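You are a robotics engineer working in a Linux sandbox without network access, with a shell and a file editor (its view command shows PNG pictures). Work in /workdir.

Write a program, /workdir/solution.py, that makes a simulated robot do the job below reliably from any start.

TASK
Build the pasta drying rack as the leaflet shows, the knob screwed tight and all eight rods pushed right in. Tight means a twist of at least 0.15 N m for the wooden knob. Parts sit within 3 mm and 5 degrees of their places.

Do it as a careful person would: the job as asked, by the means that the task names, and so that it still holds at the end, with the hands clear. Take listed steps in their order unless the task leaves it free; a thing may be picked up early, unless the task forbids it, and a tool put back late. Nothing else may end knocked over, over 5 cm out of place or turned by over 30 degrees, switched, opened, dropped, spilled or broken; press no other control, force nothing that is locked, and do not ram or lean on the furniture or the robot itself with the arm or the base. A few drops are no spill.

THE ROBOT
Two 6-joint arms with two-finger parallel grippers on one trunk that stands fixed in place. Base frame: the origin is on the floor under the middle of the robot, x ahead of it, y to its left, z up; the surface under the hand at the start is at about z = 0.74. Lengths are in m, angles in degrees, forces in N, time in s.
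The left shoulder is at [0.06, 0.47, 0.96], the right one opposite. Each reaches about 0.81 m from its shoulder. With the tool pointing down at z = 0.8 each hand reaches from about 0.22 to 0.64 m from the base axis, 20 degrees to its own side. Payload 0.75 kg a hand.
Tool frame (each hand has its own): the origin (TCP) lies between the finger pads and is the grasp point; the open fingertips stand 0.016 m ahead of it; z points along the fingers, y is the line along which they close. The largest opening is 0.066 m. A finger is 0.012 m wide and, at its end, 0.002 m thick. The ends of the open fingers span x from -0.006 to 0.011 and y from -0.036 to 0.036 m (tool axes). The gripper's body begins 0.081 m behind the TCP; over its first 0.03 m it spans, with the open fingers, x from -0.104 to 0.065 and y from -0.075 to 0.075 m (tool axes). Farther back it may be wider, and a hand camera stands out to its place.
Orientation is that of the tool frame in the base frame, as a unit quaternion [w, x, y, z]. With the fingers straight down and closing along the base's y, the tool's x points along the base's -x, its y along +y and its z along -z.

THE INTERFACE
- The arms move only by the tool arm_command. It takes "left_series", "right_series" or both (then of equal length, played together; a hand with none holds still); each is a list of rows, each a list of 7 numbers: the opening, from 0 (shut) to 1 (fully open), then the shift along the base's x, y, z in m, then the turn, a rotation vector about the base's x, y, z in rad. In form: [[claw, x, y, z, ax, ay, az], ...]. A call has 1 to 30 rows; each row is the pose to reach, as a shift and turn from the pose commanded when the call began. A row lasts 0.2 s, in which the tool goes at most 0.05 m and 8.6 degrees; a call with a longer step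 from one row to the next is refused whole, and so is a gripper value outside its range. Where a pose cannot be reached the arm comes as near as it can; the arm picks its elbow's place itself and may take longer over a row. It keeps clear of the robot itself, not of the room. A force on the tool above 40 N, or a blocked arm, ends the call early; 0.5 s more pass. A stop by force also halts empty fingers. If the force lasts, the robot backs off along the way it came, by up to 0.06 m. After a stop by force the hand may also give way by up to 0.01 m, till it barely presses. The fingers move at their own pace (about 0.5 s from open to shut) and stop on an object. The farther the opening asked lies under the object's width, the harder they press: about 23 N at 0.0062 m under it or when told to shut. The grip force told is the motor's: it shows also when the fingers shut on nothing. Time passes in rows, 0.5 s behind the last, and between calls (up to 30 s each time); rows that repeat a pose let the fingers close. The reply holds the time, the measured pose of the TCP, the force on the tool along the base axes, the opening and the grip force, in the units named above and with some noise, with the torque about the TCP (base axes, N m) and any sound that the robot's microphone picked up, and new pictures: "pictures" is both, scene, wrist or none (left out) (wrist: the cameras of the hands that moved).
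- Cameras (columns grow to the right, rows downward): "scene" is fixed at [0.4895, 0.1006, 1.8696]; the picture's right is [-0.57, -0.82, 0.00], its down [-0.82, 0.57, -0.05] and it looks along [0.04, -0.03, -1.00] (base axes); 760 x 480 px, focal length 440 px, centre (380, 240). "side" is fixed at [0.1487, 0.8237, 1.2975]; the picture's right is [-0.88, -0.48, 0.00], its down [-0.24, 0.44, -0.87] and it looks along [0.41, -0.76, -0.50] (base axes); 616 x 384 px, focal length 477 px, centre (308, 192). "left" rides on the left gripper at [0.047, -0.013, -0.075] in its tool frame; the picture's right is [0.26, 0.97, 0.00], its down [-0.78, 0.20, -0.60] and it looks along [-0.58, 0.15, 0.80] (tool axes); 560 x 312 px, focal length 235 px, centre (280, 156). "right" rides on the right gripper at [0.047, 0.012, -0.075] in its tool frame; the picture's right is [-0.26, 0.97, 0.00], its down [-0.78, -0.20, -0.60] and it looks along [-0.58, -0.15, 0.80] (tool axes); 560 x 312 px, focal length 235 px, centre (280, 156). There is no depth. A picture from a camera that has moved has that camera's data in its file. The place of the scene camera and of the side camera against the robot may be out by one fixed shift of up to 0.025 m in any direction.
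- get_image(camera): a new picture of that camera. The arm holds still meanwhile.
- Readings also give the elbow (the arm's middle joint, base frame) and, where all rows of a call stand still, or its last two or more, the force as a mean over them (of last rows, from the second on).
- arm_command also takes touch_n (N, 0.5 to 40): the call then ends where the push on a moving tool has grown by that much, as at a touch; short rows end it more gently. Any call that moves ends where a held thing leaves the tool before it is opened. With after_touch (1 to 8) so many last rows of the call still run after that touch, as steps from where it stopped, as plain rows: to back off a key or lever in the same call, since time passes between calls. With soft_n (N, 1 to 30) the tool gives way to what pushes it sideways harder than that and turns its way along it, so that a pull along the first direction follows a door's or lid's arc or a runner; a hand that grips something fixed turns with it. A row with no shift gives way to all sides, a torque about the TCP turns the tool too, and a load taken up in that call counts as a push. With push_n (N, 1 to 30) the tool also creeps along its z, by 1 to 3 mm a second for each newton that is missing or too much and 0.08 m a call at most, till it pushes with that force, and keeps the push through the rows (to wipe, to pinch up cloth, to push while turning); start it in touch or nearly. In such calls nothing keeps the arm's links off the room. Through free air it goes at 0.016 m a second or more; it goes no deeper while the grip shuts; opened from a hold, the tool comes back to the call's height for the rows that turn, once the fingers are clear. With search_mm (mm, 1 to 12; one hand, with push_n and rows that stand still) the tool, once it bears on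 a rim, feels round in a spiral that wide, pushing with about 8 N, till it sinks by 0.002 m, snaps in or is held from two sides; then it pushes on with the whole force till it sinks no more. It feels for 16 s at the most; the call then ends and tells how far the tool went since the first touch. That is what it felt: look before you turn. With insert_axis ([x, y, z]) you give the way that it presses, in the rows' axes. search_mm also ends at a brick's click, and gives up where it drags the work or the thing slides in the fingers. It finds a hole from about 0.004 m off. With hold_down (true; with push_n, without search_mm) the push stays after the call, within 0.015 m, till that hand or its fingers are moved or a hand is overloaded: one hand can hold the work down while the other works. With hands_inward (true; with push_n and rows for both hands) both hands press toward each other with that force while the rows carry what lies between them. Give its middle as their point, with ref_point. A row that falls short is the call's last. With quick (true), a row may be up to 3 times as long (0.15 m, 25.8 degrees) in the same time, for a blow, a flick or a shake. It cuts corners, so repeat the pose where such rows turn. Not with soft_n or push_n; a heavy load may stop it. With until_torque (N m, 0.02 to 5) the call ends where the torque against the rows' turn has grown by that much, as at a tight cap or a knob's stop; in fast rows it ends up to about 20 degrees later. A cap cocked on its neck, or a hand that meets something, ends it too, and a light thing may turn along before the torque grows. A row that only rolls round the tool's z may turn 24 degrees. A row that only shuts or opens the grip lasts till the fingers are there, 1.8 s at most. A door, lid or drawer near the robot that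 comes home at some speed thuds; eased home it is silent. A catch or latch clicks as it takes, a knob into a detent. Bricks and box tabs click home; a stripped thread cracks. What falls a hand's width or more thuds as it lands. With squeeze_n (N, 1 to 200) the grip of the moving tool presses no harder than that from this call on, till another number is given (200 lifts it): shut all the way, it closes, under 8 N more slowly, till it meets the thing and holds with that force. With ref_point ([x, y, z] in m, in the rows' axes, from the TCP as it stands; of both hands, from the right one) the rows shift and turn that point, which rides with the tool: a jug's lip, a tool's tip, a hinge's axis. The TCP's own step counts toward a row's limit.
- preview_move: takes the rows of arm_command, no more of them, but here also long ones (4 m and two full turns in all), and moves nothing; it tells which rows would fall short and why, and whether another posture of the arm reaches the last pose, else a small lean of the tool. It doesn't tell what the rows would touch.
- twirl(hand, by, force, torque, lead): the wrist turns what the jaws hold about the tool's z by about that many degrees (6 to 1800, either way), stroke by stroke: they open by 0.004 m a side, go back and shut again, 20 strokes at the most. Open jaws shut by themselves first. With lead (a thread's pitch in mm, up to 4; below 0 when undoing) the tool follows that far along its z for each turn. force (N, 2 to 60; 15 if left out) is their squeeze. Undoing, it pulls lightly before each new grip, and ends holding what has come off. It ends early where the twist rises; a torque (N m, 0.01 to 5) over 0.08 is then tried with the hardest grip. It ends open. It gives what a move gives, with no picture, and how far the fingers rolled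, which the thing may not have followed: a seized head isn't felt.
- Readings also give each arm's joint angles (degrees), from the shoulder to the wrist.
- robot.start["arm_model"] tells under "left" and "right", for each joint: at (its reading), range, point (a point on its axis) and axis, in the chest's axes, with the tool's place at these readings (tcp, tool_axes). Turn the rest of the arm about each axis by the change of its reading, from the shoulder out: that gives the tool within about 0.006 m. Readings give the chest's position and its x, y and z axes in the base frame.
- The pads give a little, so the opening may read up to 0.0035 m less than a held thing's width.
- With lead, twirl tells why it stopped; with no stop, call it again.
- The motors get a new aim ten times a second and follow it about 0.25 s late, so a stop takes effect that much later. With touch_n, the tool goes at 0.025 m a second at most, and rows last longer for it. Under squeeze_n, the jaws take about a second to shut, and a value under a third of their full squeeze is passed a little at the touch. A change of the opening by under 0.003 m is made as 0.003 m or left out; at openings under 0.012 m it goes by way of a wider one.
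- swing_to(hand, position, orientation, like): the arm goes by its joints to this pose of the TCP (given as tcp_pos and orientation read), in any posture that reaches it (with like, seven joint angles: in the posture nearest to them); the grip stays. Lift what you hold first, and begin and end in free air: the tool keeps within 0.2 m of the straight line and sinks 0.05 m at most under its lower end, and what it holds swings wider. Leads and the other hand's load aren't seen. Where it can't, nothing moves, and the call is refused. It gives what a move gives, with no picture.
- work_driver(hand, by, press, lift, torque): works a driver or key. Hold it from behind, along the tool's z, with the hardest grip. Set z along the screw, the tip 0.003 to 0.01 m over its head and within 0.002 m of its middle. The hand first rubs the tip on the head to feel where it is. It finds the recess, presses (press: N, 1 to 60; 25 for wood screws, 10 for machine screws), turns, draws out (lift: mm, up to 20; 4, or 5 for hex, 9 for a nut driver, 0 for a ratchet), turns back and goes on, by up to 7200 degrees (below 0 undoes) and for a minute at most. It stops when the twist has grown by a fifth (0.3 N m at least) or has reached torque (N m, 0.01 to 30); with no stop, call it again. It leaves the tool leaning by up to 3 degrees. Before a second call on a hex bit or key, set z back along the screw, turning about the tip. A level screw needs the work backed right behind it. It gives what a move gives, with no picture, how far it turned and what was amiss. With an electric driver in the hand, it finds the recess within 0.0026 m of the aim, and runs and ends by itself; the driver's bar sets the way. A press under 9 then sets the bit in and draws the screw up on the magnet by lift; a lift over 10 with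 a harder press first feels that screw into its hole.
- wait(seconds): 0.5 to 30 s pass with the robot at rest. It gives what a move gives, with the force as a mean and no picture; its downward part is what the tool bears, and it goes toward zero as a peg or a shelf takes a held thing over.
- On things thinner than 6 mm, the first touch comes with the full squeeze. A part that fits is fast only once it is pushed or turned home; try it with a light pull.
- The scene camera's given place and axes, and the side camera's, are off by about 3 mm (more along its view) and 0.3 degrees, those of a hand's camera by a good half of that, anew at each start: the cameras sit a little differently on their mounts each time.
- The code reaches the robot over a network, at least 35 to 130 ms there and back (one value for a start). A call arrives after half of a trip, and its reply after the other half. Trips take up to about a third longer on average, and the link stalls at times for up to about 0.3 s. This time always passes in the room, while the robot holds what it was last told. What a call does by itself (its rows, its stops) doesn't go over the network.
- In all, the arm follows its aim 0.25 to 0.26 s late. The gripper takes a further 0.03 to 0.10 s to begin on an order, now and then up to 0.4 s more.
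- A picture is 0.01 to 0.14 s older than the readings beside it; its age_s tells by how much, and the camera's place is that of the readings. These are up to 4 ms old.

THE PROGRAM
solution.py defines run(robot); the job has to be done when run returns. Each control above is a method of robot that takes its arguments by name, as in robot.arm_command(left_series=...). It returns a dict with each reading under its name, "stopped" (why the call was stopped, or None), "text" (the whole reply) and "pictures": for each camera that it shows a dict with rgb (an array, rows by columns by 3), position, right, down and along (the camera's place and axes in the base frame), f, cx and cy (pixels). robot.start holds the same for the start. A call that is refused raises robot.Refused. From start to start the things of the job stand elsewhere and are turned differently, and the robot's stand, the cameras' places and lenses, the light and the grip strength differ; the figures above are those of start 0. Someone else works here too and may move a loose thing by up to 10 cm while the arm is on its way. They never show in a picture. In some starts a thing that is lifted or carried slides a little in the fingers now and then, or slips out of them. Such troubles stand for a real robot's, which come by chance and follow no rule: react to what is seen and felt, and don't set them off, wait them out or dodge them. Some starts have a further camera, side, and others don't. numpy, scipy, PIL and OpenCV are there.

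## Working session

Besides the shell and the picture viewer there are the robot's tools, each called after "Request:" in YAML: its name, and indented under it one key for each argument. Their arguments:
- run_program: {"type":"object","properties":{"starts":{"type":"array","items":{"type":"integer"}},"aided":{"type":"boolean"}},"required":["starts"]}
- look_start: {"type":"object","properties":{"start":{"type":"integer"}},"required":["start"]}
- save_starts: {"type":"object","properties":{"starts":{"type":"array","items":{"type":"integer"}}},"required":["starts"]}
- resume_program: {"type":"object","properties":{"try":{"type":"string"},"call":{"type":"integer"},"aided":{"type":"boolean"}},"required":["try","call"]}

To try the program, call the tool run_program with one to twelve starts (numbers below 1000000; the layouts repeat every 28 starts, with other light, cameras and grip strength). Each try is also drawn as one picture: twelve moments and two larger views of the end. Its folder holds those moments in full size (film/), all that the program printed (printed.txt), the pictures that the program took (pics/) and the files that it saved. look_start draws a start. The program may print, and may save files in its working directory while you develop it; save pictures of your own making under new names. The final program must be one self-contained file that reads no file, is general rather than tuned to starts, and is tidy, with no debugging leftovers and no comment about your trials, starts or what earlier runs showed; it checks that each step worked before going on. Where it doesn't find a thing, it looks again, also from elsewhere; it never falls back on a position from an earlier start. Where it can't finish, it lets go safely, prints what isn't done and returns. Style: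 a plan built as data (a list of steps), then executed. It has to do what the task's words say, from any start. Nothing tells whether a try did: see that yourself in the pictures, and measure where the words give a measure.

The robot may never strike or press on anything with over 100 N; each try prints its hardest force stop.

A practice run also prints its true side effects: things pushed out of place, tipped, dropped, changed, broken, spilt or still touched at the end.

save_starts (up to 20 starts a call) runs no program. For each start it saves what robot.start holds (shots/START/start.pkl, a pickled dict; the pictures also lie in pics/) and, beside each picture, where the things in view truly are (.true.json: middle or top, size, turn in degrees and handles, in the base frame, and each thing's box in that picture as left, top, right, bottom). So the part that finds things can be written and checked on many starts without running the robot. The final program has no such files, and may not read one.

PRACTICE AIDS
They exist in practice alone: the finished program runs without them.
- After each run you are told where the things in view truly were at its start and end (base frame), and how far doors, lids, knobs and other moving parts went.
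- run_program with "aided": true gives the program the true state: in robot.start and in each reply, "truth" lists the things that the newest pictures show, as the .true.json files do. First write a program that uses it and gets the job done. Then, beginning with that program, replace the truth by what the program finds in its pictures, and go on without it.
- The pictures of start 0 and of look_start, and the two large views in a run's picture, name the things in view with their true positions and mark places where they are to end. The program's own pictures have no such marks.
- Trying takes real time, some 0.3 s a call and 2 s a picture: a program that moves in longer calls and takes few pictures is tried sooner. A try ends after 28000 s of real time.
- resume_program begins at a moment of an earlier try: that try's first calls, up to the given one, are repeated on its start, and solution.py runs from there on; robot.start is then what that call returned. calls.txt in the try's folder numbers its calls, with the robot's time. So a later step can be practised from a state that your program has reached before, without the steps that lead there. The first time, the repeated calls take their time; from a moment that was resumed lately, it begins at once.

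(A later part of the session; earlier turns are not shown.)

```bash
cd /workdir; cat dev/src/35_space.py dev/src/40_world.py
```

```text
# ---------------------------------------------------------------- keeping clear of things

def span(x, y, z):
    """A box from its limits in mm."""
    limits = np.array([sorted(x), sorted(y), sorted(z)]) / 1000
    return Pose(limits.mean(1)), (limits[:, 1] - limits[:, 0]) / 2


HAND_BODY = [span((-27, 27), (-76, 76), (-108, -78)), span((-33, 33), (-35, 35), (-215, -108)),
             span((-108, -52), (-24, 24), (-150, -96)), span((-52, -27), (-15, 15), (-150, -112)),
             span((27, 66), (-25, 25), (-104, -72))]
FINGER = [((-25, 25), (5, 29), (-78, -30)), ((-18, 17), (1, 22), (-30, -8)), ((-12, 12), (0, 14), (-8, 8)),
          ((-8, 8), (0, 8), (8, 15)), ((-6, 6), (0, 4), (15, 20))]


def finger_boxes(opening):
    return [span(x, side * (np.array(y) + opening * 500), z) for side in (1, -1) for x, y, z in FINGER]


def limb(a, b, half):
    z = unit(b - a)
    y = unit([-z[1], z[0] + 1e-9, 0])
    return Pose((a + b) / 2, np.array([skew(y) @ z, y, z]).T), np.array([half, half, norm(b - a) / 2 + 0.02])


def arm_boxes(arm, q, opening):
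    """Boxes round the upper arm, the forearm, the hand's body and its fingers."""
    tool, points, _ = arm.chain.frames(q)
    points = points + arm.shift
    return [limb(points[1], points[2], 0.05), limb(points[2], points[3], 0.038)] + \
        placed(tool.shifted(arm.shift), HAND_BODY + finger_boxes(opening))


def stacked(boxes):
    return np.array([at.p for at, _ in boxes]), np.array([at.R for at, _ in boxes]), np.array([half for _, half in boxes])


def gaps_between(mine, theirs, most=0.08):
    """For each box of one stack, a lower bound on its distance from another stack; below 0 they overlap."""
    (p, R, a), (o, S, b) = mine, theirs
    beyond = np.maximum(np.abs(np.einsum("mij,nmi->nmj", S, p[:, None] - o)) - b, 0)
    i, j = np.nonzero(np.linalg.norm(beyond, axis=2) - np.linalg.norm(a, axis=1)[:, None] < most)
    A, B = R[i].transpose(0, 2, 1), S[j].transpose(0, 2, 1)
    crossed = A[:, :, None, [1, 2, 0]] * B[:, None, :, [2, 0, 1]] - A[:, :, None, [2, 0, 1]] * B[:, None, :, [1, 2, 0]]
    axes = np.concatenate([A, B, unit(crossed.reshape(-1, 9, 3) + 1e-9)], 1)
    apart = np.abs(axes @ (o[j] - p[i])[..., None]) - np.abs(axes @ R[i]) @ a[i][..., None] - np.abs(axes @ S[j]) @ b[j][..., None]
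    gaps = np.full(len(p), most)
    np.minimum.at(gaps, i, apart.max(1)[:, 0])
    return gaps


class Space:
    """The room that one arm has, with its fingers at an opening and perhaps a load."""

    SWEEP = np.array([0.65, 0.65, 0.5, 0.25, 0.3, 0.15])

    def __init__(self, arm, opening, obstacles, load=()):
        self.arm = arm
        self.kit = stacked([(at, half + 0.006) for at, half in HAND_BODY] + finger_boxes(opening) + list(load))
        self.obstacles = stacked(obstacles)
        self.low = np.maximum(arm.chain.low + 7 * DEG, np.array([-100, -70, 24, -180, 12, -180]) * DEG) + arm.zero
        self.high = np.minimum(arm.chain.high - DEG, np.array([100, 90, 155, 168, 114, 168]) * DEG) + arm.zero

    def gaps(self, q):
        tool, points, axes = self.arm.chain.frames(q)
        points = points + self.arm.shift
        limbs = stacked([limb(points[1], points[2], 0.056), limb(points[2], points[3], 0.044)])
        kit = tool(self.kit[0]) + self.arm.shift, tool.R @ self.kit[1], self.kit[2]
        off_waist_axis = (points[3] - points[0]) @ np.cross(axes[1], UP) - 0.07
        return np.r_[gaps_between([np.concatenate(pair) for pair in zip(limbs, kit)], self.obstacles), off_waist_axis]

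    def gap(self, q):
        return self.gaps(q).min()

    def awkward(self, q):
        """How near the joints are to a straight wrist, a straight elbow or their limits."""
        shortfalls = np.r_[(30 * DEG - q[4]) / (10 * DEG), (58 * DEG - q[2]) / (14 * DEG),
                           1 - np.minimum(q - self.low, self.high - q) / (15 * DEG)]
        return float((np.maximum(shortfalls, 0) ** 2).sum())

    def rate(self, poses, least=0.0015, limit=np.inf):
        """The cost of passing through the poses, and the joint angles at each; or None."""
        chain = list(itertools.takewhile(self.allows, map(self.arm.posture, poses)))
        if len(chain) < len(poses) or np.abs(np.diff(chain, axis=0)).max(initial=0) > 1.3:
            return None
        cost = max(map(self.awkward, chain))
        if cost >= limit:
            return None
        gaps = np.min([self.gaps(q) for q in chain], 0)
        cost += (max(0, 0.02 - gaps[:2 + len(HAND_BODY)].min()) / 0.01) ** 2
        return (cost, chain) if gaps.min() > least and cost < limit else None

    def allows(self, q):
        return q is not None and bool(np.all(q > self.low) and np.all(q < self.high))

    def length(self, a, b):
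        return np.linalg.norm((b - a) * self.SWEEP, axis=-1)

    def advance(self, a, b, margin):
        """The share of the way from a to b that keeps the margin."""
        length, share, good = max(self.length(a, b), 1e-6), 0.0, 0.0
        while True:
            spare = self.gap(a + (b - a) * share) - margin(a + (b - a) * share)
            if spare < 0 or share == 1:
                return good if spare < 0 else 1.0
            good, share = share, min(1.0, share + max(0.7 * spare, 0.008) / length)

    def route(self, start, goal):
        """Joint angles to pass, in straight joint moves, with as much clearance as is to be had."""
        for clearance, growth, effort in ((0.025, 0.12, 250), (0.018, 0.05, 300), (0.01, 0.02, 600)):
            path = self.grow(start, goal, clearance, growth, effort)
            if path:
                return path
        raise Trouble(f"the {self.arm.name} arm finds no free way")

    def grow(self, start, goal, clearance, growth, effort):
        """A route by two random trees that grow together; or None."""
        ends = [(q, self.gap(q) - 0.002) for q in (start, goal)]

        def margin(q):
            return min(clearance, *(gap + growth * self.length(q, end) for end, gap in ends))

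        def cleared(a, b):
            return self.advance(a, b, margin) == 1

        if cleared(start, goal):
            return [start, goal]
        random = np.random.default_rng(1)
        trees = [[[start]], [[goal]]]
        for count in range(effort):
            grown, other = trees[count % 2], trees[1 - count % 2]
            middle = start + (goal - start) * random.random()
            aim = middle + random.normal(size=6) * random.uniform(0.02, 0.1 + count / 1000) / self.SWEEP
            aim, tips = np.clip(aim - (0, 0.15, 0, 0, 0, 0), self.low, self.high), []
            for tree in (grown, other):
                branch = tree[int(np.argmin(self.length(np.array([way[-1] for way in tree]), aim)))]
                share = self.advance(branch[-1], aim, margin)
                if share == 0:
                    break
                aim = branch[-1] + (aim - branch[-1]) * share
                tree.append(branch + [aim])
                tips.append(tree[-1])
            if len(tips) == 2 and share == 1:
                path = tips[0] + tips[1][-2::-1]
                return self.shortened(path if count % 2 == 0 else path[::-1], cleared, random)
        return None

    def shortened(self, path, cleared, random):
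        for _ in range(40):
            if len(path) > 2:
                i, j = sorted(random.choice(len(path) - 1, 2, replace=False))
                a, b = (path[k] + (path[k + 1] - path[k]) * np.clip(random.uniform(-0.5, 1.5), 0, 1) for k in (i, j))
                if cleared(a, b):
                    path = path[:i + 1] + [a, b] + path[j + 1:]
                    path = path[:1] + [q for before, q in zip(path, path[1:]) if self.length(before, q) > 1e-9]
        kept = path[:1]
        for q, after in zip(path[1:], path[2:]):
            if not cleared(kept[-1], after):
                kept.append(q)
        return kept + path[-1:]

    def travel(self, path):
        arm, run = self.arm, []
        for a, b in zip(path, path[1:]):
            count = int(max(self.length(a, b) / 0.04, np.abs(b - a).max() / (7 * DEG))) + 1
            run += [a + (b - a) * (i + 1) / count for i in range(count)]
        arm.force = np.zeros(3)
        arm.follow(run)
        if np.abs(arm.q - arm.aim).max() > 12 * DEG:
            arm.rest()
            raise Trouble(f"the {arm.name} arm was held up on its way")


# ---------------------------------------------------------------- what the robot knows of the room

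TABLE = 0.74
FURNITURE = [span((100, 1400), (-1200, 1200), (300, 1000 * TABLE)), span((-300, 190), (-700, 700), (300, 850))]
VIEW_JITTER, VIEW_ERROR = spread(0.6, 0.6, 0.13, 0.13), spread(1.5, 1.5, 0.25, 0.25)
GRIP_DEPTH = 0.008
PLAY = {"post": spread(0.2, 0.4, 0.7, 1.0), "pale hub": spread(0.25, 0.4, 0.5, 1.2), "dark hub": spread(0.25, 0.5, 0.5, 1.2),
        "spacer": spread(0.25, 0.4, 0.5, 1.2), "knob": spread(0.5, 2, 2, 0)}
DROOP = 2.3 * DEG
FAINTNESS = {"knob": 0.13}


def camera_pose(picture):
    U, _, V = np.linalg.svd(np.array([picture["right"], picture["down"], picture["along"]], float).T)
    return Pose(picture["position"], U @ V)


class Thing:
    """A thing on the table, or carried by a hand or another thing, from which its place then counts."""

    def __init__(self, name, place):
        self.name, self.place, self.carrier, self.seat = name, place, None, None
        self.missing, self.tumbled, self.entered, self.order = False, False, False, None
        self.kind = name.rstrip("0123456789 ")
        self.shape = SHAPES[self.kind]

    @property
    def pose(self):
        return self.place if self.carrier is None else self.carrier.pose @ self.place

    @property
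    def arm(self):
        return self.carrier if isinstance(self.carrier, Arm) else None

    def rests_on(self, other):
        return self is other or isinstance(self.carrier, Thing) and self.carrier.rests_on(other)

    def pose_in(self, view):
        return view.tools[self.arm.name] @ self.place if self.arm else self.pose

    def hand_over(self, carrier, seat=None):
        pose = self.pose
        self.carrier, self.seat, self.entered = carrier, seat, False
        self.place = pose if carrier is None else carrier.pose.inv() @ pose

    def freedom(self, wide):
        """The unknown of its place, and how that moves it; 'wide' widens the ways in which it can slide."""
        if self.arm:
            swivel = 2.0 * wide if self.kind == "knob" else 0.7
            slide = 0.05 if self.entered else 1.5 * wide
            unknown = Unknown(np.r_[np.array([slide, 0.5, slide]) / 1000, np.array([swivel, 1.5 * wide, swivel]) * DEG])
            return unknown, carried(self.place.shifted(-GRIP_DEPTH * UP))
        if self.carrier is None:
            height, tip = (2 * wide, 1.5 * wide) if self.tumbled else (0.8, 0.7 if self.kind == "post" else 0.3)
            spin = min(wide * max(1.0, 0.05 / self.shape.bulk[0][1].max()), 15)
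            return Unknown(spread(2 * wide, height, tip, spin)), carried(Pose(R=self.place.R))
        if self.kind == "rod":
            out, down = unit(self.seat.p * (1, 1, 0)), -np.sign(self.carrier.pose.R[2, 2]) * UP
            tip = Pose(self.seat.p - out * ROD_LENGTH / 2, np.c_[down, np.cross(out, down), out])
            unknown = Unknown(np.r_[np.array([0.3, 0.2, 2 * wide]) / 1000, np.array([1.5, 0.7, 0]) * DEG])
            change, resting = carried(tip.inv() @ self.seat), tip @ Pose(R=ry(DROOP)) @ tip.inv() @ self.seat
        else:
            unknown = Unknown(PLAY[self.kind] * ((1, 1, 1, wide, wide, 1) if self.kind == "post" else (1, 1, wide, 1, 1, 1)))
            change, resting = np.eye(6), self.seat
        unknown.expected = np.linalg.solve(change, self.place.step_to(resting))
        return unknown, change


class Shot:
    """A picture with the joint readings of its moment."""

    def __init__(self, world, name, picture):
        self.name, self.picture = name, picture
        self.joints = {hand: arm.read_q() for hand, arm in world.arms.items()}
        self.openings = {hand: arm.opening for hand, arm in world.arms.items()}
        if name in HANDS:
            chain, q = world.arms[name].chain, self.joints[name]
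            tool, read = camera_pose(picture) @ world.told_mounts[name].inv(), chain.pose(q)
            J = chain.jacobian(q, read.p)
            miss = np.r_[tool.p - read.p, rotvec(tool.R @ read.R.T)]
            self.joints[name] = q + J.T @ np.linalg.solve(J @ J.T + 1e-4 * np.eye(6), miss)


class World:
    """Where the cameras and the things are."""

    def __init__(self, link):
        self.link = link
        self.arms = {hand: Arm(link, hand) for hand in HANDS}
        pictures = link.reading["pictures"]
        self.told_mounts = {hand: arm.read_pose().inv() @ camera_pose(pictures[hand]) for hand, arm in self.arms.items()}
        self.mounts = dict(self.told_mounts)
        self.overhead = camera_pose(pictures["scene"])
        self.things = {}

    def all(self, kind):
        return [thing for thing in self.things.values() if thing.kind == kind]

    def nearest_arm(self, point):
        return min(self.arms.values(), key=lambda arm: norm(arm.chain.shoulder - point))

    def other(self, arm):
        return next(other for other in self.arms.values() if other is not arm)

    def held(self, arm):
        return [thing for thing in self.things.values() if thing.arm is arm]

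    def shoot(self, name):
        return Shot(self, name, self.link.call("get_image", camera=name)["pictures"][name])

    def view(self, shot):
        """The shot as the present calibration explains it."""
        joints = {hand: shot.joints[hand] + arm.zero for hand, arm in self.arms.items()}
        tools = {hand: arm.chain.pose(joints[hand]).shifted(arm.shift) for hand, arm in self.arms.items()}
        view = View(shot.picture, tools[shot.name] @ self.mounts[shot.name] if shot.name in HANDS else self.overhead)
        view.name, view.tools, view.joints = shot.name, tools, joints
        for hand, arm in self.arms.items():
            if hand == shot.name:
                view.mask_fingers(tools[hand], shot.openings[hand])
            else:
                view.solids += arm_boxes(arm, joints[hand], shot.openings[hand])
        return view

    def look(self, name):
        return self.view(self.shoot(name))

    def screened(self, view, sought):
        """The view in which all things but the sought ones only hide what is behind them."""
        view = copy.copy(view)
        view.solids = view.solids + [box for thing in self.things.values() if thing not in sought and not thing.missing
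                                     for box in placed(thing.pose_in(view), thing.shape.solids)]
        return view

    def sighting(self, view, camera, guesses):
        return self.screened(view, guesses), camera, [(thing.name, thing.shape, guess) for thing, guess in guesses.items()]

    def locate(self, views, things, wide=1.0):
        """Fits the things to the views, as the first view's arm has it; the fit's 'places' are the result."""
        things = list(things)
        for thing in things:
            if isinstance(thing.carrier, Thing) and thing.carrier not in things:
                things.append(thing.carrier)
        guesses = {thing: Guess(thing.place, terms=[thing.freedom(wide)]) for thing in things}
        for thing, guess in guesses.items():
            guess.parent = guesses.get(thing.carrier)
        sightings = []
        for view in views:
            here = {thing: Guess(thing.place, None, Guess(view.tools[thing.arm.name]), guess.terms) if thing.arm else guess
                    for thing, guess in guesses.items()}
            sightings.append(self.sighting(view, Guess(view.camera, None if view is views[0] else VIEW_ERROR), here))
        fit = Fit(sightings).search()
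        fit.places = {thing: guess.relative() for thing, guess in guesses.items()}
        note("locate", [v.name for v in views], wide, {t.name: (round(fit.match.get(t.name, 0), 2), round(fit.seen.get(t.name, 0)), (g.terms[0][0].value / spread(1, 1, 1, 1)).round(1).tolist()) for t, g in guesses.items()})
        keep_fit(fit, "locate")
        return fit

    def see(self, views, wanted, others=(), wides=(1.0, 4.0)):
        """Updates the things' places from the views; tells whether the wanted ones were found."""
        best, bar = None, 0.0
        for wide in wides:
            fit = self.locate(views, [*wanted, *others], wide)
            matches = [fit.match[thing.name] + FAINTNESS.get(thing.kind, 0) if fit.seen.get(thing.name, 0) > 10 else 0
                       for thing in wanted]
            if min(matches) > 0.5 and sum(matches) > bar:
                best, bar = fit, sum(matches) + 0.08
            if min(matches) > 0.68:
                break
        if best:
            for thing, place in best.places.items():
                thing.place = place
            for view, (_, camera, _) in zip(views, best.sightings):
                view.camera = camera.pose()
        return best is not None

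    def find_ends(self, views, rod):
        """Shifts a rod along its axis if the views clearly show its ends elsewhere."""
        steps = np.arange(-125, 126) / 1000
        evidence = sum(rod_evidence(self.screened(view, [rod]), rod.pose_in(view), steps) for view in views)
        scores = np.convolve(evidence, np.abs(steps[40:-40]) <= ROD_LENGTH / 2, "valid")
        shifts = steps[85:-85]
        gains = scores - scores[shifts == 0] - 50 * np.abs(shifts)
        shift = shifts[gains.argmax()]
        note("ends", rod.name, round(shift * 1e3), round(gains.max(), 1), gains.max() > 2.5 + 280 * abs(shift))
        if gains.max() > 2.5 + 280 * abs(shift):
            rod.place = rod.place @ Pose(shift * UP)

    def gauge(self, views, rod):
        """Updates a rod in its hub from views of the rack; tells whether they show how far it stands out."""
        unknown, change = rod.freedom(3)
        guess = Guess(rod.place, None, Guess(rod.carrier.pose), [(unknown, change)])
        fit = Fit([self.sighting(view, Guess(view.camera), {rod: guess}) for view in views]).search()
        note("gauge", rod.name, round(fit.match.get(rod.name, 0), 2), round(np.sqrt(unknown.doubt[2, 2]) * 1e3, 2), round(norm(guess.relative().p[:2]) * 1e3, 1))
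        keep_fit(fit, "gauge")
        if fit.match.get(rod.name, 0) < 0.5:
            return False
        rod.place = guess.relative()
        return unknown.doubt[2, 2] < 0.00065 ** 2

    def obstacles(self, arm, ignore=(), other_at=None):
        """Boxes round all that the arm has to keep clear of."""
        other = self.other(arm)
        boxes = FURNITURE + [box for thing in self.things.values() if not thing.arm and thing not in ignore
                             for box in placed(thing.pose, thing.shape.bulk)]
        for q in [other.aim] if other_at is None else other_at:
            boxes += [(at, half + 0.006) for at, half in arm_boxes(other, q, other.opening)]
            boxes += [box for thing in self.held(other) for box in placed(other.tool(q) @ thing.place, thing.shape.bulk)]
        return boxes

    def space(self, arm, ignore=(), opening=None, other_at=None):
        load = [box for thing in self.held(arm) if thing not in ignore for box in placed(thing.place, thing.shape.bulk)]
        return Space(arm, arm.opening if opening is None else opening, self.obstacles(arm, ignore, other_at), load)

    def travel(self, arm, q):
        """Moves the arm to the joint angles, and the other arm out of its way first."""
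        if self.space(arm).gap(q) < min(0.02, self.space(arm, other_at=[]).gap(q)):
            self.park(self.other(arm))
        try:
            path = self.space(arm).route(arm.aim, q)
        except Trouble:
            self.park(self.other(arm))
            path = self.space(arm).route(arm.aim, q)
        self.space(arm).travel(path)

    def park(self, arm):
        """Draws the arm back to its own side, out of the overhead camera's way."""
        pose = Pose((0.27, arm.chain.shoulder[1] * 1.1, 1.08), tool_axes(-arm.chain.sense * 15 * DEG, 30 * DEG))
        q, space = arm.solve(pose), self.space(arm)
        if np.abs(q - arm.aim).max() > 6 * DEG:
            space.travel(space.route(arm.aim, q))

    def sight(self, arm, point, azimuth, tilt, roll, distance):
        """Takes a picture with the hand's camera from about this direction, or None where the arm has no room."""
        space, side = self.space(arm), arm.chain.sense
        for farther, steeper in itertools.product((0, 0.04, 0.08), (0, 12, 24, 36)):
            R = tool_axes(heading(point - arm.chain.shoulder) + side * azimuth * DEG, (tilt + steeper) * DEG, side * roll * DEG)
            q = arm.posture(Pose(point - R @ (-0.04, 0, distance + farther), R))
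            if space.allows(q) and q[4] > 20 * DEG and space.gap(q) > 0.05:
                self.travel(arm, q)
                return self.shoot(arm.name)
        return None
```

```bash
cd /workdir; cat dev/src/45_search.py dev/src/50_calibrate.py dev/src/55_lookout.py
```

```text
# ---------------------------------------------------------------- searching the table

WORK_AREA = np.array([(0.22, -0.72), (0.95, 0.72)])
ANY = 9.0


def tint(brightness, redness, yellowness):
    """Ranges of a colour's brightness, red over green and green over blue, as logarithms against the table's."""
    return np.array([brightness, redness, yellowness]).T


PALE = tint((0.2, ANY), (-0.17, -0.03), (-0.2, 0.03))
REDDISH = tint((-1.0, 0.0), (0.17, 0.45), (-0.2, 0.25))
BORE = tint((-ANY, -0.8), (-ANY, ANY), (-ANY, ANY)), Shape().box(0.003, 0.003, HUB_HEIGHT - 0.004, HUB_HEIGHT - 0.003)
COLOURS = {
    "leaflet": [(tint((-0.2, ANY), (-0.27, -0.13), (-0.4, -0.2)), None)],
    "foot": [(tint((0.2, ANY), (-0.3, -0.2), (-0.45, -0.3)), None)],
    "spacer": [(tint((-0.8, 0.5), (-0.9, -0.36), (-0.45, -0.15)), None)],
    "pale hub": [(PALE, None), BORE], "dark hub": [(REDDISH, None), BORE], "knob": [(REDDISH, None)],
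    "rods on rest": [(PALE, None)], "rod": [(PALE, None)], "post": [(PALE, None)],
    "post in holder": [
        (tint((-0.45, -0.15), (0.035, 0.11), (-0.07, 0.08)), Shape().box(HOLDER_HALF, HOLDER_HALF, 0.029, 0.03)),
        (tint((-0.3, ANY), (-0.2, -0.02), (-0.2, 0.15)), Shape().box(0.008, 0.008, 0.06, 0.25)),
        (tint((-1.0, ANY), (-0.35, -0.13), (-0.5, -0.24)), Shape().box(0.001, 0.001, 0.273, 0.279))],
}


def tints(view):
    tint = np.log(view.image + 4) @ TINTING
    points = np.array([(x, y, TABLE) for x in np.arange(0.28, 0.75, 0.01) for y in np.arange(-0.5, 0.5, 0.01)])
    pixels = view.project(points)
    x, y = pixels[view.shows(pixels) & ~hidden(view.camera.p, points, view.solids)].round().astype(int).T
    return tint - np.median(tint[y, x], 0) if len(x) > 50 else np.zeros_like(tint)


def uncovered(view):
    """Where nothing that is known is in the way."""
    clear = view.clear.copy()
    for at, half in view.solids:
        corners = at(half * list(itertools.product((1, -1), repeat=3)))
        if view.camera.local(corners)[:, 2].min() > 0.02:
            cv2.fillConvexPoly(clear, cv2.convexHull(view.project(corners).round().astype(np.int32)), 0)
    return clear > 0


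class Search:
    """Looks all over the table in one view for a kind of thing in one way of lying, by its colours and its edges."""

    def __init__(self, view, kind, resting=Pose()):
        self.view, self.kind, self.resting = view, kind, resting
        self.random = random = np.random.default_rng(0)
        self.clear, seen = uncovered(view), tints(view)
        shape = Shape().add(SHAPES[kind], resting)
        self.size = max(half.max() for _, half in shape.bulk)
        self.patches = []
        for (low, high), part in COLOURS[kind][:None if resting.lean < 0.3 else 1]:
            apart = (seen - np.clip(seen, low, high)) / (0.1, 0.025, 0.04)
            likeness = np.where(self.clear, np.exp(-0.5 * (apart ** 2).sum(2)), 0.25)
            self.patches.append((cv2.dilate(likeness, None) if self.patches else likeness, self.within(part or shape)))
        points = self.patches[0][1]
        around = points + unit(random.normal(size=points.shape) * (1, 1, 0)) * 0.018
        self.around = around[np.linalg.norm(around[:, None, :2] - points[:, :2], axis=2).min(1) > 0.009][:70]
        lengths = np.linalg.norm(shape.edges[:, 1] - shape.edges[:, 0], axis=1)
        chosen = random.choice(len(lengths), 200 if shape.sharp.mean() > 0.6 else 600, p=lengths / lengths.sum())
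        a, b, *self.faces = shape.edges[chosen].transpose(1, 0, 2)
        self.points, self.ways, self.sharp = a + (b - a) * random.random((len(a), 1)), unit(b - a), shape.sharp[chosen]

    def within(self, shape):
        areas = np.array([np.sort(half)[1:].prod() for _, half in shape.solids])
        boxes = [shape.solids[i] for i in self.random.choice(len(areas), 1500, p=areas / areas.sum())]
        return np.array([at(half * self.random.uniform(-1, 1, 3)) for at, half in boxes])

    def pixels(self, points, places):
        """Where the points show when the thing is at each of the places (x, y, z, yaw)."""
        cos, sin, (x, y, z) = np.cos(places[:, 3:]), np.sin(places[:, 3:]), points.T
        return self.view.project(places[:, None, :3] + np.stack([cos * x - sin * y, sin * x + cos * y, z + 0 * cos], 2))

    def cells(self, pixels):
        columns, rows = np.clip(pixels + 0.5, 0, np.array(self.clear.shape[::-1]) - 1).astype(int).transpose(2, 0, 1)
        return rows, columns

    def shown(self, point):
        """The share of the thing that nothing hides when it is at the point."""
        return self.clear[self.cells(self.pixels(self.patches[0][1], np.r_[point, 0][None]))].mean()

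    def contrast(self, places):
        """How much better the colours suit in the thing than round it."""
        shares = [likeness[self.cells(self.pixels(points[:20 if i else 80], places))].mean(1)
                  for i, (likeness, points) in enumerate(self.patches)]
        shares[0] -= self.patches[0][0][self.cells(self.pixels(self.around, places))].mean(1) / len(shares)
        return np.prod(np.maximum(shares, 0) + 0.05, 0) ** (1 / len(shares))

    def edginess(self, places, reach):
        """The share of the thing's edges that have an edge of the picture near them."""
        (x, y, z), cos, sin = (self.view.camera.p - places[:, :3]).T, np.cos(places[:, 3]), np.sin(places[:, 3])
        eyes = np.c_[cos * x + sin * y, cos * y - sin * x, z]
        one, other = (eyes @ face.T - (self.points * face).sum(1) for face in self.faces)
        shown = np.where(self.sharp, np.maximum(one, other) > 0, one * other < 0)
        pixels = self.pixels(self.points, places)
        along, cells = self.pixels(self.points + 0.001 * self.ways, places) - pixels, self.cells(pixels)
        layers = np.round(np.arctan2(-along[..., 0], along[..., 1]) / (np.pi / 8)).astype(int) % 8
        return (np.where(self.clear[cells], self.view.edge_map(reach)[(layers, *cells)], 0.3) * shown).sum(1) / (shown.sum(1) + 1)

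    def best(self, area=WORK_AREA, heights=lambda places: TABLE):
        """How well the likeliest pose suits the view, from 0 to 2, and that pose; by a narrowing random search."""
        yaw = 50 * DEG if self.kind == "leaflet" else np.pi
        count = int(np.clip(60000 * np.prod(area[1] - area[0]), 3000, 60000))
        places = self.random.uniform((*area[0], 0, -yaw), (*area[1], 0, yaw), (count, 4))
        places[:, 2] = heights(places[:, :2])
        scores = np.concatenate([self.contrast(part) for part in np.array_split(places, 20)])
        places = places[np.argsort(-scores)[:count // 30]]
        for reach, step in ((4, 0.01), (4, 0.006), (2, 0.004), (2, 0.002), (1, 0.001), (1, 0)):
            places[:, :2] = np.clip(places[:, :2], *area)
            places[:, 2] = heights(places[:, :2])
            scores = self.contrast(places) + self.edginess(places, reach)
            order, best = np.argsort(-scores), []
            while len(order) and len(best) < 12:
                best.append(order[0])
                order = order[np.linalg.norm(places[order, :2] - places[order[0], :2], axis=1) > 0.012]
            leaders = places[best]
            jitter = self.random.normal(size=(120, len(best), 4)) * np.geomspace(0.05, 5, 120)[:, None, None]
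            places = (leaders + jitter * step * np.array([1, 1, 0, 0.7 / self.size])).reshape(-1, 4)
        if self.sharp.mean() < 0.6 or self.kind == "leaflet":
            return scores.max(), Pose(leaders[0, :3], rz(leaders[0, 3])) @ self.resting
        return max((self.polished(place + (0, 0, 0, spin * DEG)) for place in leaders[scores[best] > 0.7 * scores.max()][:5]
                    for spin in (0, 30, -30)), key=lambda found: found[0])

    def polished(self, place):
        start = Pose(place[:3], rz(place[3])) @ self.resting
        guess = Guess(start, terms=[(Unknown(spread(3, 0.1, 0.1, min(10, 0.6 / self.size))), carried(Pose(R=start.R)))])
        match = Fit([(self.view, Guess(self.view.camera), [(self.kind, SHAPES[self.kind], guess)])]).search(2).match
        pose = guess.pose() @ self.resting.inv()
        return self.contrast(np.r_[pose.p, pose.yaw][None])[0] + match.get(self.kind, 0), guess.pose()


# ---------------------------------------------------------------- finding the arms' and cameras' errors

ZERO_SPREAD = np.array([1.2, 0.6, 0.6, 3.0, 1.8, 3.0]) * DEG
ARM_SPREAD = np.r_[ZERO_SPREAD, np.full(3, 0.003)]
OVERHEAD_SPREAD = spread(13, 13, 0.35, 0.35)


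def lying(thing, across, spin):
    """Spread of a thing that lies on the table, in its own axes."""
    if thing.kind == "rod":
        return np.r_[np.array([across, 0.1, across]) / 1000, 0.03 * DEG, spin * DEG, 0]
    return spread(across, 0.05, 0.02, spin)


def by_arm_errors(arm, view):
    """How the hand camera's pose changes with the joints' zeros and the arm's place."""
    camera = view.camera
    J = np.c_[arm.chain.jacobian(view.joints[arm.name], camera.p - arm.shift), np.eye(6, 3)]
    return np.kron(np.eye(2), camera.R.T) @ J


class Calibration:
    """Looks at the things with all cameras and finds what makes the pictures agree."""

    SIGHTS = [("foot", 0, 10, 0, 0.24), ("rest", 0, 15, 0, 0.2), ("foot", 25, 35, -30, 0.17),
              ("foot", -30, 30, 70, 0.2), ("foot", -35, 45, 150, 0.22), ("rest", -20, 5, -80, 0.17),
              ("rest", 30, 30, 40, 0.2), ("rest", 0, 40, 150, 0.22), ("foot", 0, 20, -60, 0.28)]

    def __init__(self, world):
        self.world, self.shots = world, []
        self.marks = [thing for thing in world.things.values() if thing.kind not in ("leaflet", "rest") and not thing.missing]
        self.doubt = np.diag(np.r_[ARM_SPREAD, ARM_SPREAD, 0.013, 0.013] ** 2)

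    def find_mount(self, hand, shots):
        """The hand camera's place, from the fingers in its pictures."""
        mount = Guess(self.world.told_mounts[hand], spread(1.6, 3.0, 0.17, 0.17))
        sightings = [(View(shot.picture, mount.base), mount, [("fingers", finger_shape(shot.openings[hand]), Guess(Pose()))])
                     for shot in shots]
        if Fit(sightings).search().match.get("fingers", 0) > 0.4:
            self.world.mounts[hand] = mount.pose()

    def locate_camera(self, shot):
        """Searches for the things in one picture and learns from it; tells whether they were there."""
        world, arm = self.world, self.world.arms[shot.name]
        view = world.view(shot)
        H = np.zeros((6, 20))
        first = 9 * HANDS.index(arm.name)
        H[:, first:first + 9] = by_arm_errors(arm, view)
        H[:3, 18:] = -view.camera.R.T[:, :2]
        noise = np.diag(spread(2.5, 4, 0.5, 0.4) ** 2)
        step, root = Unknown(np.ones(6)), np.linalg.cholesky(H @ self.doubt @ H.T + noise)
        camera = Guess(view.camera, terms=[(step, root)])
        Fit([world.sighting(view, camera, {thing: Guess(thing.pose) for thing in self.marks})]).search(6)
        fit = Fit([world.sighting(view, camera, {thing: Guess(thing.pose, lying(thing, 3, 2)) for thing in self.marks})])
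        fit.refine((6, 4, 3, 2))
        note("cal view", shot.name, round(fit.score), step.value, {str(k): round(v, 2) for k, v in fit.match.items()})
        keep_fit(fit, "cal")
        if fit.score < 40:
            return False
        gain = self.doubt @ H.T @ np.linalg.inv(H @ self.doubt @ H.T + noise + root @ step.doubt @ root.T)
        change = gain @ root @ step.value
        self.doubt -= gain @ H @ self.doubt
        for i, each in enumerate(world.arms.values()):
            each.correct(change[9 * i:9 * i + 9])
        world.overhead = world.overhead.shifted((*change[18:], 0))
        for thing in world.things.values():
            thing.place = thing.place.shifted((*change[18:], 0))
        return True

    def adjust(self, reaches):
        """Fits the arms' errors, the overhead camera and the things to all pictures at once."""
        world = self.world
        errors = {hand: Unknown(ARM_SPREAD) for hand in HANDS}
        for hand, arm in world.arms.items():
            errors[hand].expected = -np.r_[arm.zero, arm.shift]
        overhead = Guess(world.overhead, OVERHEAD_SPREAD)
        overhead.own.expected = world.overhead.step_to(camera_pose(self.shots[0].picture))
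        guesses = {thing: Guess(thing.pose, lying(thing, 4, 3)) for thing in self.marks}
        sightings = []
        for view in map(world.view, self.shots):
            camera = overhead if view.name == "scene" else Guess(
                view.camera, VIEW_JITTER, terms=[(errors[view.name], by_arm_errors(world.arms[view.name], view))])
            shown = {thing: guess for thing, guess in guesses.items() if view.name in HANDS or thing.kind != "rod"}
            sightings.append(world.sighting(view, camera, shown))
        fit = Fit(sightings).refine(reaches)
        for hand, arm in world.arms.items():
            arm.correct(errors[hand].value)
        before, world.overhead = world.overhead, overhead.pose()
        for thing in world.things.values():
            ray = world.overhead.R @ before.local(thing.pose.p)
            seen = Pose(world.overhead.p + ray * (thing.pose.p[2] - world.overhead.p[2]) / ray[2], thing.pose.R)
            thing.place = guesses[thing].pose() if thing in guesses else seen
        note("adjust", {str(k): round(v, 2) for k, v in fit.match.items()}, {h: ((a.zero / DEG).round(2).tolist(), (a.shift * 1e3).round(1).tolist()) for h, a in world.arms.items()}, np.sqrt(np.mean([c.own.value ** 2 for v, c, b in fit.sightings[1:]], 0)) / spread(1, 1, 1, 1))

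    def run(self, overview):
        world = self.world
        self.shots = [overview]
        for arm in world.arms.values():
            shots = [world.shoot(arm.name)]
            self.find_mount(arm.name, shots)
            for kind, *direction in self.SIGHTS:
                if sum(shot.name == arm.name for shot in self.shots) < 6:
                    point = min((thing.pose.p for thing in world.all(kind)), key=lambda p: norm(p - arm.chain.shoulder))
                    shot = world.sight(arm, point, *direction)
                    shots += [shot] if shot else []
                    self.shots += [shot] if shot and self.locate_camera(shot) else []
            self.find_mount(arm.name, shots)
            world.park(arm)
            if sum(shot.name == arm.name for shot in self.shots) < 3:
                raise Trouble(f"the {arm.name} camera does not find the parts")
            self.adjust((8, 6, 4, 3, 2))
        self.adjust((4, 3, 2, 2))


# ---------------------------------------------------------------- finding things, and finding them again

FOUND = 1.05
ON_ITS_SIDE = {"pale hub": HUB_HALF, "dark hub": HUB_HALF, "spacer": SPACER_HALF, "knob": 0.0102,
               "post": POST_HALF, "rod": ROD_RADIUS}


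def restings(kind):
    """The ways in which a thing can lie on a level top."""
    lying = [Pose((0, 0, ON_ITS_SIDE[kind]), ry((74 if kind == "knob" else 90) * DEG))] if kind in ON_ITS_SIDE else []
    return lying if kind in ("post", "rod") else [Pose()] + lying


def square(point, half):
    return np.clip([point[:2] - half, point[:2] + half], *WORK_AREA)


class Lookout:
    """Keeps track of the things that lie loose on the table."""

    def __init__(self, world):
        self.world = world

    def survey(self):
        world = self.world
        world.things = {}
        for arm in world.arms.values():
            arm.rest()
            world.park(arm)
        overview = world.shoot("scene")
        groups = [(kind, {kind: Pose()}) for kind in ("leaflet", "foot")]
        groups += [("rods on rest", {f"rest {i + 1}": Pose(), **{f"rod {4 * i + j + 1}": ON_REST[j] for j in range(4)}})
                   for i in range(2)]
        groups += [(kind, {kind: Pose()}) for kind in ("spacer", "dark hub", "knob", "pale hub")]
        groups += [("post in holder", {"holder": Pose(), "post": IN_HOLDER})]
        for kind, members in groups:
            quality, pose = Search(world.screened(world.view(overview), ()), kind).best()
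            note("survey", kind, round(quality, 2), pose.p, round(pose.yaw / DEG))
            for name, offset in members.items():
                world.things[name] = Thing(name, pose @ offset)
                world.things[name].missing = quality < FOUND and kind != "leaflet"
        Calibration(world).run(overview)
        for kind, members in groups:
            things = [world.things[name] for name in members]
            if things[0].missing:
                pose, _ = self.hunt(things, [(kind, Pose())])
                for thing, offset in zip(things, members.values()):
                    thing.place, thing.missing = pose @ offset, False

    def heights(self, places):
        """The height of what a thing would lie on at each of the places."""
        heights, points = np.full(len(places), TABLE), np.c_[places, np.full(len(places), TABLE)]
        for kind, half, top in (("rest", (0.065, 0.08), ROD_REST_HEIGHT - ROD_RADIUS), ("foot", FOOT_HALF, FOOT_HEIGHT)):
            for thing in self.world.all(kind):
                heights[np.all(np.abs(thing.pose.local(points)[:, :2]) < half, 1) & (not thing.missing)] = TABLE + top
        return heights

    def search(self, view, things, ways, area=WORK_AREA):
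        """How well the likeliest of the ways (kind, resting) suits the view, its pose and its kind."""
        view = self.world.screened(view, [other for other in self.world.things.values()
                                          if other.kind == "rest" or any(map(other.rests_on, things))])
        found = [(*Search(view, kind, resting).best(area, self.heights), kind) for kind, resting in ways]
        note("search", view.name, [(kind, round(q, 2), pose.p.round(3).tolist()) for q, pose, kind in found])
        return max(found, key=lambda each: each[0])

    def hunt(self, things, ways):
        """Searches from above, then with the hands' cameras from all over the table."""
        world, last = self.world, things[0].pose.p * (1, 1, 0) + TABLE * UP
        for arm in world.arms.values():
            world.park(arm)
        quality, pose, kind = self.search(world.look("scene"), things, ways)
        spots = [np.array([x, y, TABLE]) for x in (0.4, 0.7) for y in (-0.42, -0.14, 0.14, 0.42)]
        for spot in [pose.p, last] + sorted(spots, key=lambda spot: norm(spot - last)):
            arm = world.nearest_arm(spot)
            shot = world.sight(world.other(arm) if world.held(arm) else arm, spot, 0, 15, 0, 0.22)
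            closer = shot and self.search(world.view(shot), things, ways, square(spot, 0.04 if quality > FOUND else 0.22))
            if closer and closer[0] > FOUND:
                return closer[1:]
            if quality > FOUND:
                return pose, kind
        raise Trouble(f"the {things[0].name} is nowhere to be seen")

    def retrieve(self, thing):
        """Finds a thing that was moved or has fallen."""
        things, ways = [thing], [(thing.kind, resting) for resting in restings(thing.kind)]
        if thing.kind == "post":
            things, ways = things + self.world.all("holder"), ways + [("post in holder", Pose())]
        pose, kind = self.hunt(things, ways)
        if kind == "post in holder":
            things[1].place, pose = pose, pose @ IN_HOLDER
        if kind == "foot":
            pose = pose @ Pose(R=rz(thing.pose.yaw - pose.yaw - wrap(thing.pose.yaw - pose.yaw, np.pi / 2)))
        thing.place, thing.missing, thing.tumbled = pose, False, kind not in ("foot", "post in holder")

    def review(self):
        """Looks from above whether the loose parts are still where they were, and finds those that are not."""
        world = self.world
        view = world.look("scene")
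        for thing in world.things.values():
            if thing.carrier is None and thing.kind in COLOURS and thing.kind not in ("leaflet", "rod"):
                standing = thing.kind == "post" and not thing.tumbled
                things = [world.things["holder"], thing] if standing else [thing]
                pose = things[0].pose
                screened = world.screened(view, [other for other in world.things.values() if any(map(other.rests_on, things))])
                search = Search(screened, "post in holder" if standing else thing.kind, Pose(R=pose.R) if thing.tumbled else Pose())
                if not thing.missing and search.shown(pose.p) > 0.9:
                    quality = search.best(square(pose.p, 0.012), lambda places: pose.p[2])[0]
                    note("review", thing.name, round(quality, 2))
                    thing.missing = quality < 0.8
        for thing in world.things.values():
            if thing.missing:
                self.retrieve(thing)
```

```bash
cd /workdir; cat dev/src/60_hands.py
```

```text
# ---------------------------------------------------------------- choosing grasps and postures

WIDTHS = {"post": 2 * POST_HALF, "pale hub": 2 * HUB_HALF, "dark hub": 2 * HUB_HALF, "spacer": 2 * SPACER_HALF,
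          "knob": 0.032, "rod": 2 * ROD_RADIUS}
GRIP_POINTS = {"post": (0.08, 0.115, 0.148), "pale hub": (HUB_HEIGHT / 2,), "dark hub": (HUB_HEIGHT / 2,),
               "spacer": (SPACER_HEIGHT / 2,), "knob": (0.021,), "rod": (-0.025, 0.0, 0.025)}
STRETCHES = {"post": [(0, 0, 0), (3, 9, 0), (3, -9, 0), (6, 18, 0), (6, -18, 0)],
             "spacer": [(0, 0, 0), (3, 15, 0), (3, -15, 0)], "knob": [(0, 0, 0), (1, 0, 0.004), (3, 0, 0.007)],
             "pale hub": [(0, 0, 0), (1, 0, 0.011), (3, 0, 0.021)], "dark hub": [(0, 0, 0), (1, 0, 0.011), (3, 0, 0.021)]}
HOOKING = {"foot": (FOOT_HEIGHT - 0.009, 10, 13), "pale hub": (HUB_HEIGHT - 0.006, 4, 3), "dark hub": (HUB_HEIGHT - 0.006, 4, 3)}
STAND_OFF = 0.055
POST_LEAN = 1.9 * DEG


def open_for(thing):
    return min(FULL_OPENING, WIDTHS[thing.kind] + (0.02 if thing.kind == "rod" else 0.035))


def backed(tool, distance):
    return tool.shifted(-distance * tool.R[:, 2])


def grasps(thing):
    """Poses of the tool, in the thing's axes, that close the fingers level on it, each with a cost."""
    pose, axis = thing.pose, thing.pose.R[:, 2]
    if thing.kind not in ("rod", "knob"):
        across = [side * pose.R[:, i] for side in (1, -1) for i in (0, 1) if abs(pose.R[2, i]) < 0.5]
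    elif abs(axis[2]) > 0.9:
        across = [rz(angle * DEG)[:, 0] for angle in range(0, 360, 15)]
    else:
        across = [side * unit(np.cross(UP, axis)) for side in (1, -1)]
    tilts = [tilt for tilt in range(-90, 91, 5) if tilt % 10 == 0 or 30 < abs(tilt) < 60]
    palm = stacked(HAND_BODY)
    for square_on, height, tilt, (cost, twist, short) in itertools.product(
            across, GRIP_POINTS[thing.kind], tilts, STRETCHES.get(thing.kind, [(0, 0, 0)])):
        y = rz(twist * DEG) @ square_on
        ahead = unit(np.cross(y, UP))
        z = ahead * np.sin(tilt * DEG) - UP * np.cos(tilt * DEG)
        z = unit(z - y * (y @ z))
        tool = backed(Pose(pose((0, 0, height)) - short * np.sign(tilt) * ahead, np.c_[np.cross(y, z), y, z]), GRIP_DEPTH)
        floor = TABLE + (0.0075 if thing.kind == "rod" and pose.p[2] > TABLE + 0.013 else 0.0035)
        lowest = tool([(x, 0, 0.02) for x in (-0.006, 0.006)] + [(x, 0, 0.008) for x in (-0.012, 0.012)])[:, 2].min()
        grasp = pose.inv() @ tool.shifted(max(0, floor - lowest) * UP)
        if thing.kind not in ("rod", "post") or gaps_between(palm, stacked(placed(grasp.inv(), thing.shape.bulk))).min() > 0.008:
            yield cost, grasp


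def squared(kind, place):
    """A thing's place in the tool once the closing fingers have centred it and turned it flat against them."""
    y = place.R[1]
    flat = unit(y * (1, 1, 0)) if kind in ("rod", "knob") else np.sign(y) * (np.abs(y) == np.abs(y).max())
    centre = place.local(GRIP_DEPTH * UP)[2] * UP
    R = place.R @ turn(np.cross(flat, y))
    return Pose(place(centre) * (1, 0, 1) - R @ centre, R)


def before(thing, tool, distance):
    """The tool that far from the thing on its way there, which is a steep way for what lies on the table."""
    away = -tool.R[:, 2]
    if thing.pose.p[2] < TABLE + 0.025:
        away = unit(away * (1, 1, 0) + UP * max(away[2], 1.7 * norm(away[:2])))
    return tool.shifted(distance * away)


def pick_tools(thing, grasp):
    """The tool's poses before, at and after the pick."""
    tool = thing.pose @ grasp
    return [before(thing, tool, STAND_OFF), tool] + [tool.shifted(0.05 * UP)] * (thing.carrier is None)


def hook_tool(arm, thing, point):
    """The steepest pose with the shut fingertips in the thing's hole when the thing is at the point; or None."""
    for tilt in np.arange(0, 56, 2) * DEG:
        R = tool_axes(heading(point - arm.chain.shoulder), tilt)
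        tool = Pose(point + HOOKING[thing.kind][0] * UP - R @ (0.007 * np.sin(tilt), 0, 0.021), R)
        q = arm.posture(tool)
        if q is not None and abs(q[3]) < 1 and q[2] > 42 * DEG and q[1] < 67 * DEG:
            return tool
    return None


class Joint:
    """Where a thing goes: its possible seats on a carrier, the mouth, the way in and how far it goes."""

    def __init__(self, carrier, seats, mouth, way, depth, tilt=None, witnesses=()):
        self.carrier, self.seats, self.depth, self.tilt = carrier, seats, depth, tilt
        self.mouth, self.way = np.array(mouth, float), np.array(way, float)
        self.witnesses = list(witnesses) or [carrier]
        self.level = bool(abs(self.inward[2]) < 0.5)

    @property
    def inward(self):
        return self.carrier.pose.R @ self.way

    @property
    def opening(self):
        return self.carrier.pose(self.mouth)

    def beyond(self, course):
        """How far the carrier has been pushed past where the course has it."""
        return (self.carrier.pose.p - course.carrier.pose.p) @ course.inward

    def tool(self, seat, grasp, short=0.0):
        """The tool's pose when the thing is that far short of its seat."""
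        return (self.carrier.pose @ seat @ grasp).shifted(-short * self.inward)

    def tools(self, seat, grasp):
        home = self.tool(seat, grasp)
        return [self.tool(seat, grasp, self.depth + 0.024), home, backed(home, 0.04)]

    def tip(self, seat):
        """The point of the thing that goes in first, in its own axes."""
        return seat.local(self.mouth + self.depth * self.way)

    def misfit(self, thing, seat):
        """How far the thing is short of its seat, how far its tip is off to the side, and its slant."""
        wanted = self.carrier.pose @ seat
        miss = thing.pose(self.tip(seat)) - wanted(self.tip(seat))
        slant = rotvec(thing.pose.R @ wanted.R.T)
        if thing.kind in ("rod", "knob"):
            slant = np.cross(thing.pose.R[:, 2], wanted.R[:, 2])
        return -miss @ self.inward, norm(np.cross(miss, self.inward)), norm(slant)

    def course(self, offset=(0, 0)):
        """The joint as it lies under the push, aimed up and aside by the offset; a level push leans the post."""
        if not self.level:
            return self
        hub, post, way = self.carrier.pose, self.carrier.carrier.pose, unit(self.inward * (1, 1, 0))
        corner = np.abs(way @ post.R[:, :2]).sum()
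        lean = (corner * POST_LEAN - way @ post.R[:, 2]) * np.cross(UP, way)
        leaned = hub.swung(post.p + corner * POST_HALF * way, lean).shifted(np.dot(offset, [UP, np.cross(UP, way)]))
        give = (leaned(self.mouth) - hub(self.mouth)) @ way
        return Joint(Thing(self.carrier.name, leaned), self.seats, self.mouth - give * self.way, self.way, self.depth + give)

    def dislike(self, tool):
        """How badly the hand's own camera sees the joint."""
        if self.level:
            x, _, z = tool.local(self.carrier.pose(self.mouth + self.depth * self.way))
            return min(3.0, ((np.arctan2(0.047 - x, z + 0.075) - 45 * DEG) / (20 * DEG)) ** 2)
        return 0.0 if self.tilt is None else ((np.arctan2(-tool.R[2, 0], -tool.R[2, 2]) - self.tilt) / (25 * DEG)) ** 2

    def bad_side(self, eye, other_eye):
        """How badly the joint is seen from the eye, if it is perhaps seen from another eye as well."""
        cost = ((np.arcsin(unit(self.opening - eye) @ self.inward) - 20 * DEG) / (22 * DEG)) ** 2
        if other_eye is not None:
            cost += 5 * np.dot(*unit(np.cross([eye, other_eye] - self.opening, self.inward))) ** 2
        return cost


class Planner:
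    """Chooses how to hold things and from where to watch; 'whim' varies the choice after a mishap."""

    def __init__(self, world):
        self.world, self.whim, self.random = world, 0.0, np.random.default_rng(2)

    def chance(self):
        return self.whim * self.random.random()

    def seat(self, space, joint, grasp, limit=40.0, least=0.0015):
        """The cheapest (cost, seat, joint angles) for a thing held like this; or None."""
        best = None
        for seat in joint.seats:
            tools = joint.tools(seat, grasp)
            dislike = joint.dislike(tools[1]) + self.chance()
            rated = dislike < limit and space.rate(tools, least, limit - dislike)
            if rated:
                limit = rated[0] + dislike
                best = limit, seat, rated[1]
        return best

    def grasp(self, thing, joint, arms, limit=25.0):
        """The cheapest (cost, arm, grasp) that suits the pick and, if one is given, the joint; or None."""
        best = None
        for arm in arms:
            space = self.world.space(arm, [thing], open_for(thing), other_at=[])
            picks = [(cost, space.rate(pick_tools(thing, grasp), limit=limit - cost), grasp) for cost, grasp in grasps(thing)]
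            picks = [(cost + rated[0] + self.chance(), grasp) for cost, rated, grasp in picks if rated]
            for cost, grasp in sorted(picks, key=lambda pick: pick[0]):
                held = squared(thing.kind, grasp.inv()).inv()
                seated = cost < limit and (self.seat(space, joint, held, (limit - cost) / 2) if joint else [0.0])
                if seated:
                    limit = cost + 2 * seated[0]
                    best = limit, arm, grasp
        return best

    def grasp_at(self, thing, place, *conditions):
        """The cheapest grasp if the thing lay at the place."""
        was = thing.carrier, thing.place
        thing.carrier, thing.place = None, place
        choice = self.grasp(thing, *conditions)
        thing.carrier, thing.place = was
        return choice

    def drag(self, thing, points, ignore=()):
        """The arm that can slide the thing through the points, and its joint angles above the first; or None."""
        for arm in sorted(self.world.arms.values(), key=lambda arm: max(norm(point - arm.chain.shoulder) for point in points)):
            tools = [hook_tool(arm, thing, point) for point in points]
            if all(tools):
                tools = [before(thing, tools[0], 0.07), *tools, before(thing, tools[-1], 0.07)]
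                rated = self.world.space(arm, [thing, *ignore], 0.0, other_at=[]).rate(tools, 0.004)
                if rated:
                    return arm, rated[1][0]
        return None

    def vantage(self, watcher, joint, shown, other_at):
        """Joint angles from which the watcher's camera sees each (shape, pose, spot) round that spot; or None."""
        world, point, other = self.world, np.mean([spot for *_, spot in shown], 0), self.world.other(watcher)
        space, view = world.space(watcher, opening=FULL_OPENING, other_at=other_at), world.look(watcher.name)
        solids = arm_boxes(other, other_at[0], other.opening) + [
            box for thing in world.things.values() if not thing.arm for box in placed(thing.pose, thing.shape.solids)]
        mount, choices = world.mounts[watcher.name], []
        other_eye = other.tool(other_at[0])(world.mounts[other.name].p) if joint.level and world.held(other) else None
        for azimuth, tilt, roll, distance, aim in itertools.product(range(-90, 91, 18), range(0, 76, 15), (0, 50, -50),
                                                                    (0.06, 0.1, 0.15, 0.21), (0.46, 0.25)):
            R = tool_axes(heading(point - watcher.chain.shoulder) + azimuth * DEG, tilt * DEG, roll * DEG)
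            tool = Pose(point - R @ (mount.p[0] - aim * (distance - mount.p[2]), 0, distance), R)
            cost = joint.bad_side(tool(mount.p), other_eye) + (distance / 0.12) ** 2 + (roll / 100) ** 2
            cost += 8 * np.sum(~view.shows(view.project([spot for *_, spot in shown], tool @ mount)))
            choices.append((cost + self.chance(), tool))
        best, limit = None, 30.0
        for cost, tool in sorted(choices, key=lambda choice: choice[0]):
            rated = cost < limit and space.rate([tool], 0.02, limit - cost)
            if rated:
                eye = tool @ mount
                losses = []
                for shape, pose, spot in shown:
                    points = pose(shape.outline(pose.local(eye.p), 0.02)[0])
                    points = points[np.linalg.norm(points - spot, axis=1) < 0.05]
                    lost = hidden(eye.p, points, solids) | ~view.shows(view.project(points, eye))
                    cost += 6 * (lost.mean() if len(points) else 1)
                    losses.append(round(float(lost.mean()), 1) if len(points) else 1)
                if cost + rated[0] < limit:
                    best, limit = rated[1][0], cost + rated[0]
                    info = losses, other_eye is not None and round(np.arccos(np.dot(*unit(np.cross([eye.p, other_eye] - joint.opening, joint.inward)))) / DEG), round(np.arcsin(unit(joint.opening - eye.p) @ joint.inward) / DEG), round(norm(joint.opening - eye.p) * 1e3), round(rated[0], 1)
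        note("vantage", watcher.name, round(float(limit), 1), best is not None and info)
        return best

    def free_places(self, thing, near, shunned=()):
        """Places on the table with room round them for the thing, the nearest to the point first."""
        world, resting = self.world, restings(thing.kind)[0]
        boxes = stacked(list(shunned) + FURNITURE[1:] + [box for other in world.things.values() if other is not thing
                                                         and not other.arm for box in placed(other.pose, other.shape.bulk)])
        low, high = sorted(rest.pose.p[1] for rest in world.all("rest"))
        places = [Pose((x, y, TABLE), rz(self.random.uniform(-np.pi, np.pi))) @ resting
                  for x in np.arange(0.28, 0.66, 0.025) for y in np.arange(low - 0.15, high + 0.15, 0.025)]
        rooms = [gaps_between(stacked(placed(place, thing.shape.bulk)), boxes).min() for place in places]
        places = sorted((place for place, room in zip(places, rooms) if room > 0.055), key=lambda place: norm(place.p - near))
        slots = [rest.pose @ at for rest in world.all("rest") for at in ON_REST if thing.kind == "rod"]
        return [slot for slot in slots if all(norm(rod.pose.p - slot.p) > 0.03 for rod in world.all("rod"))] + places
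```

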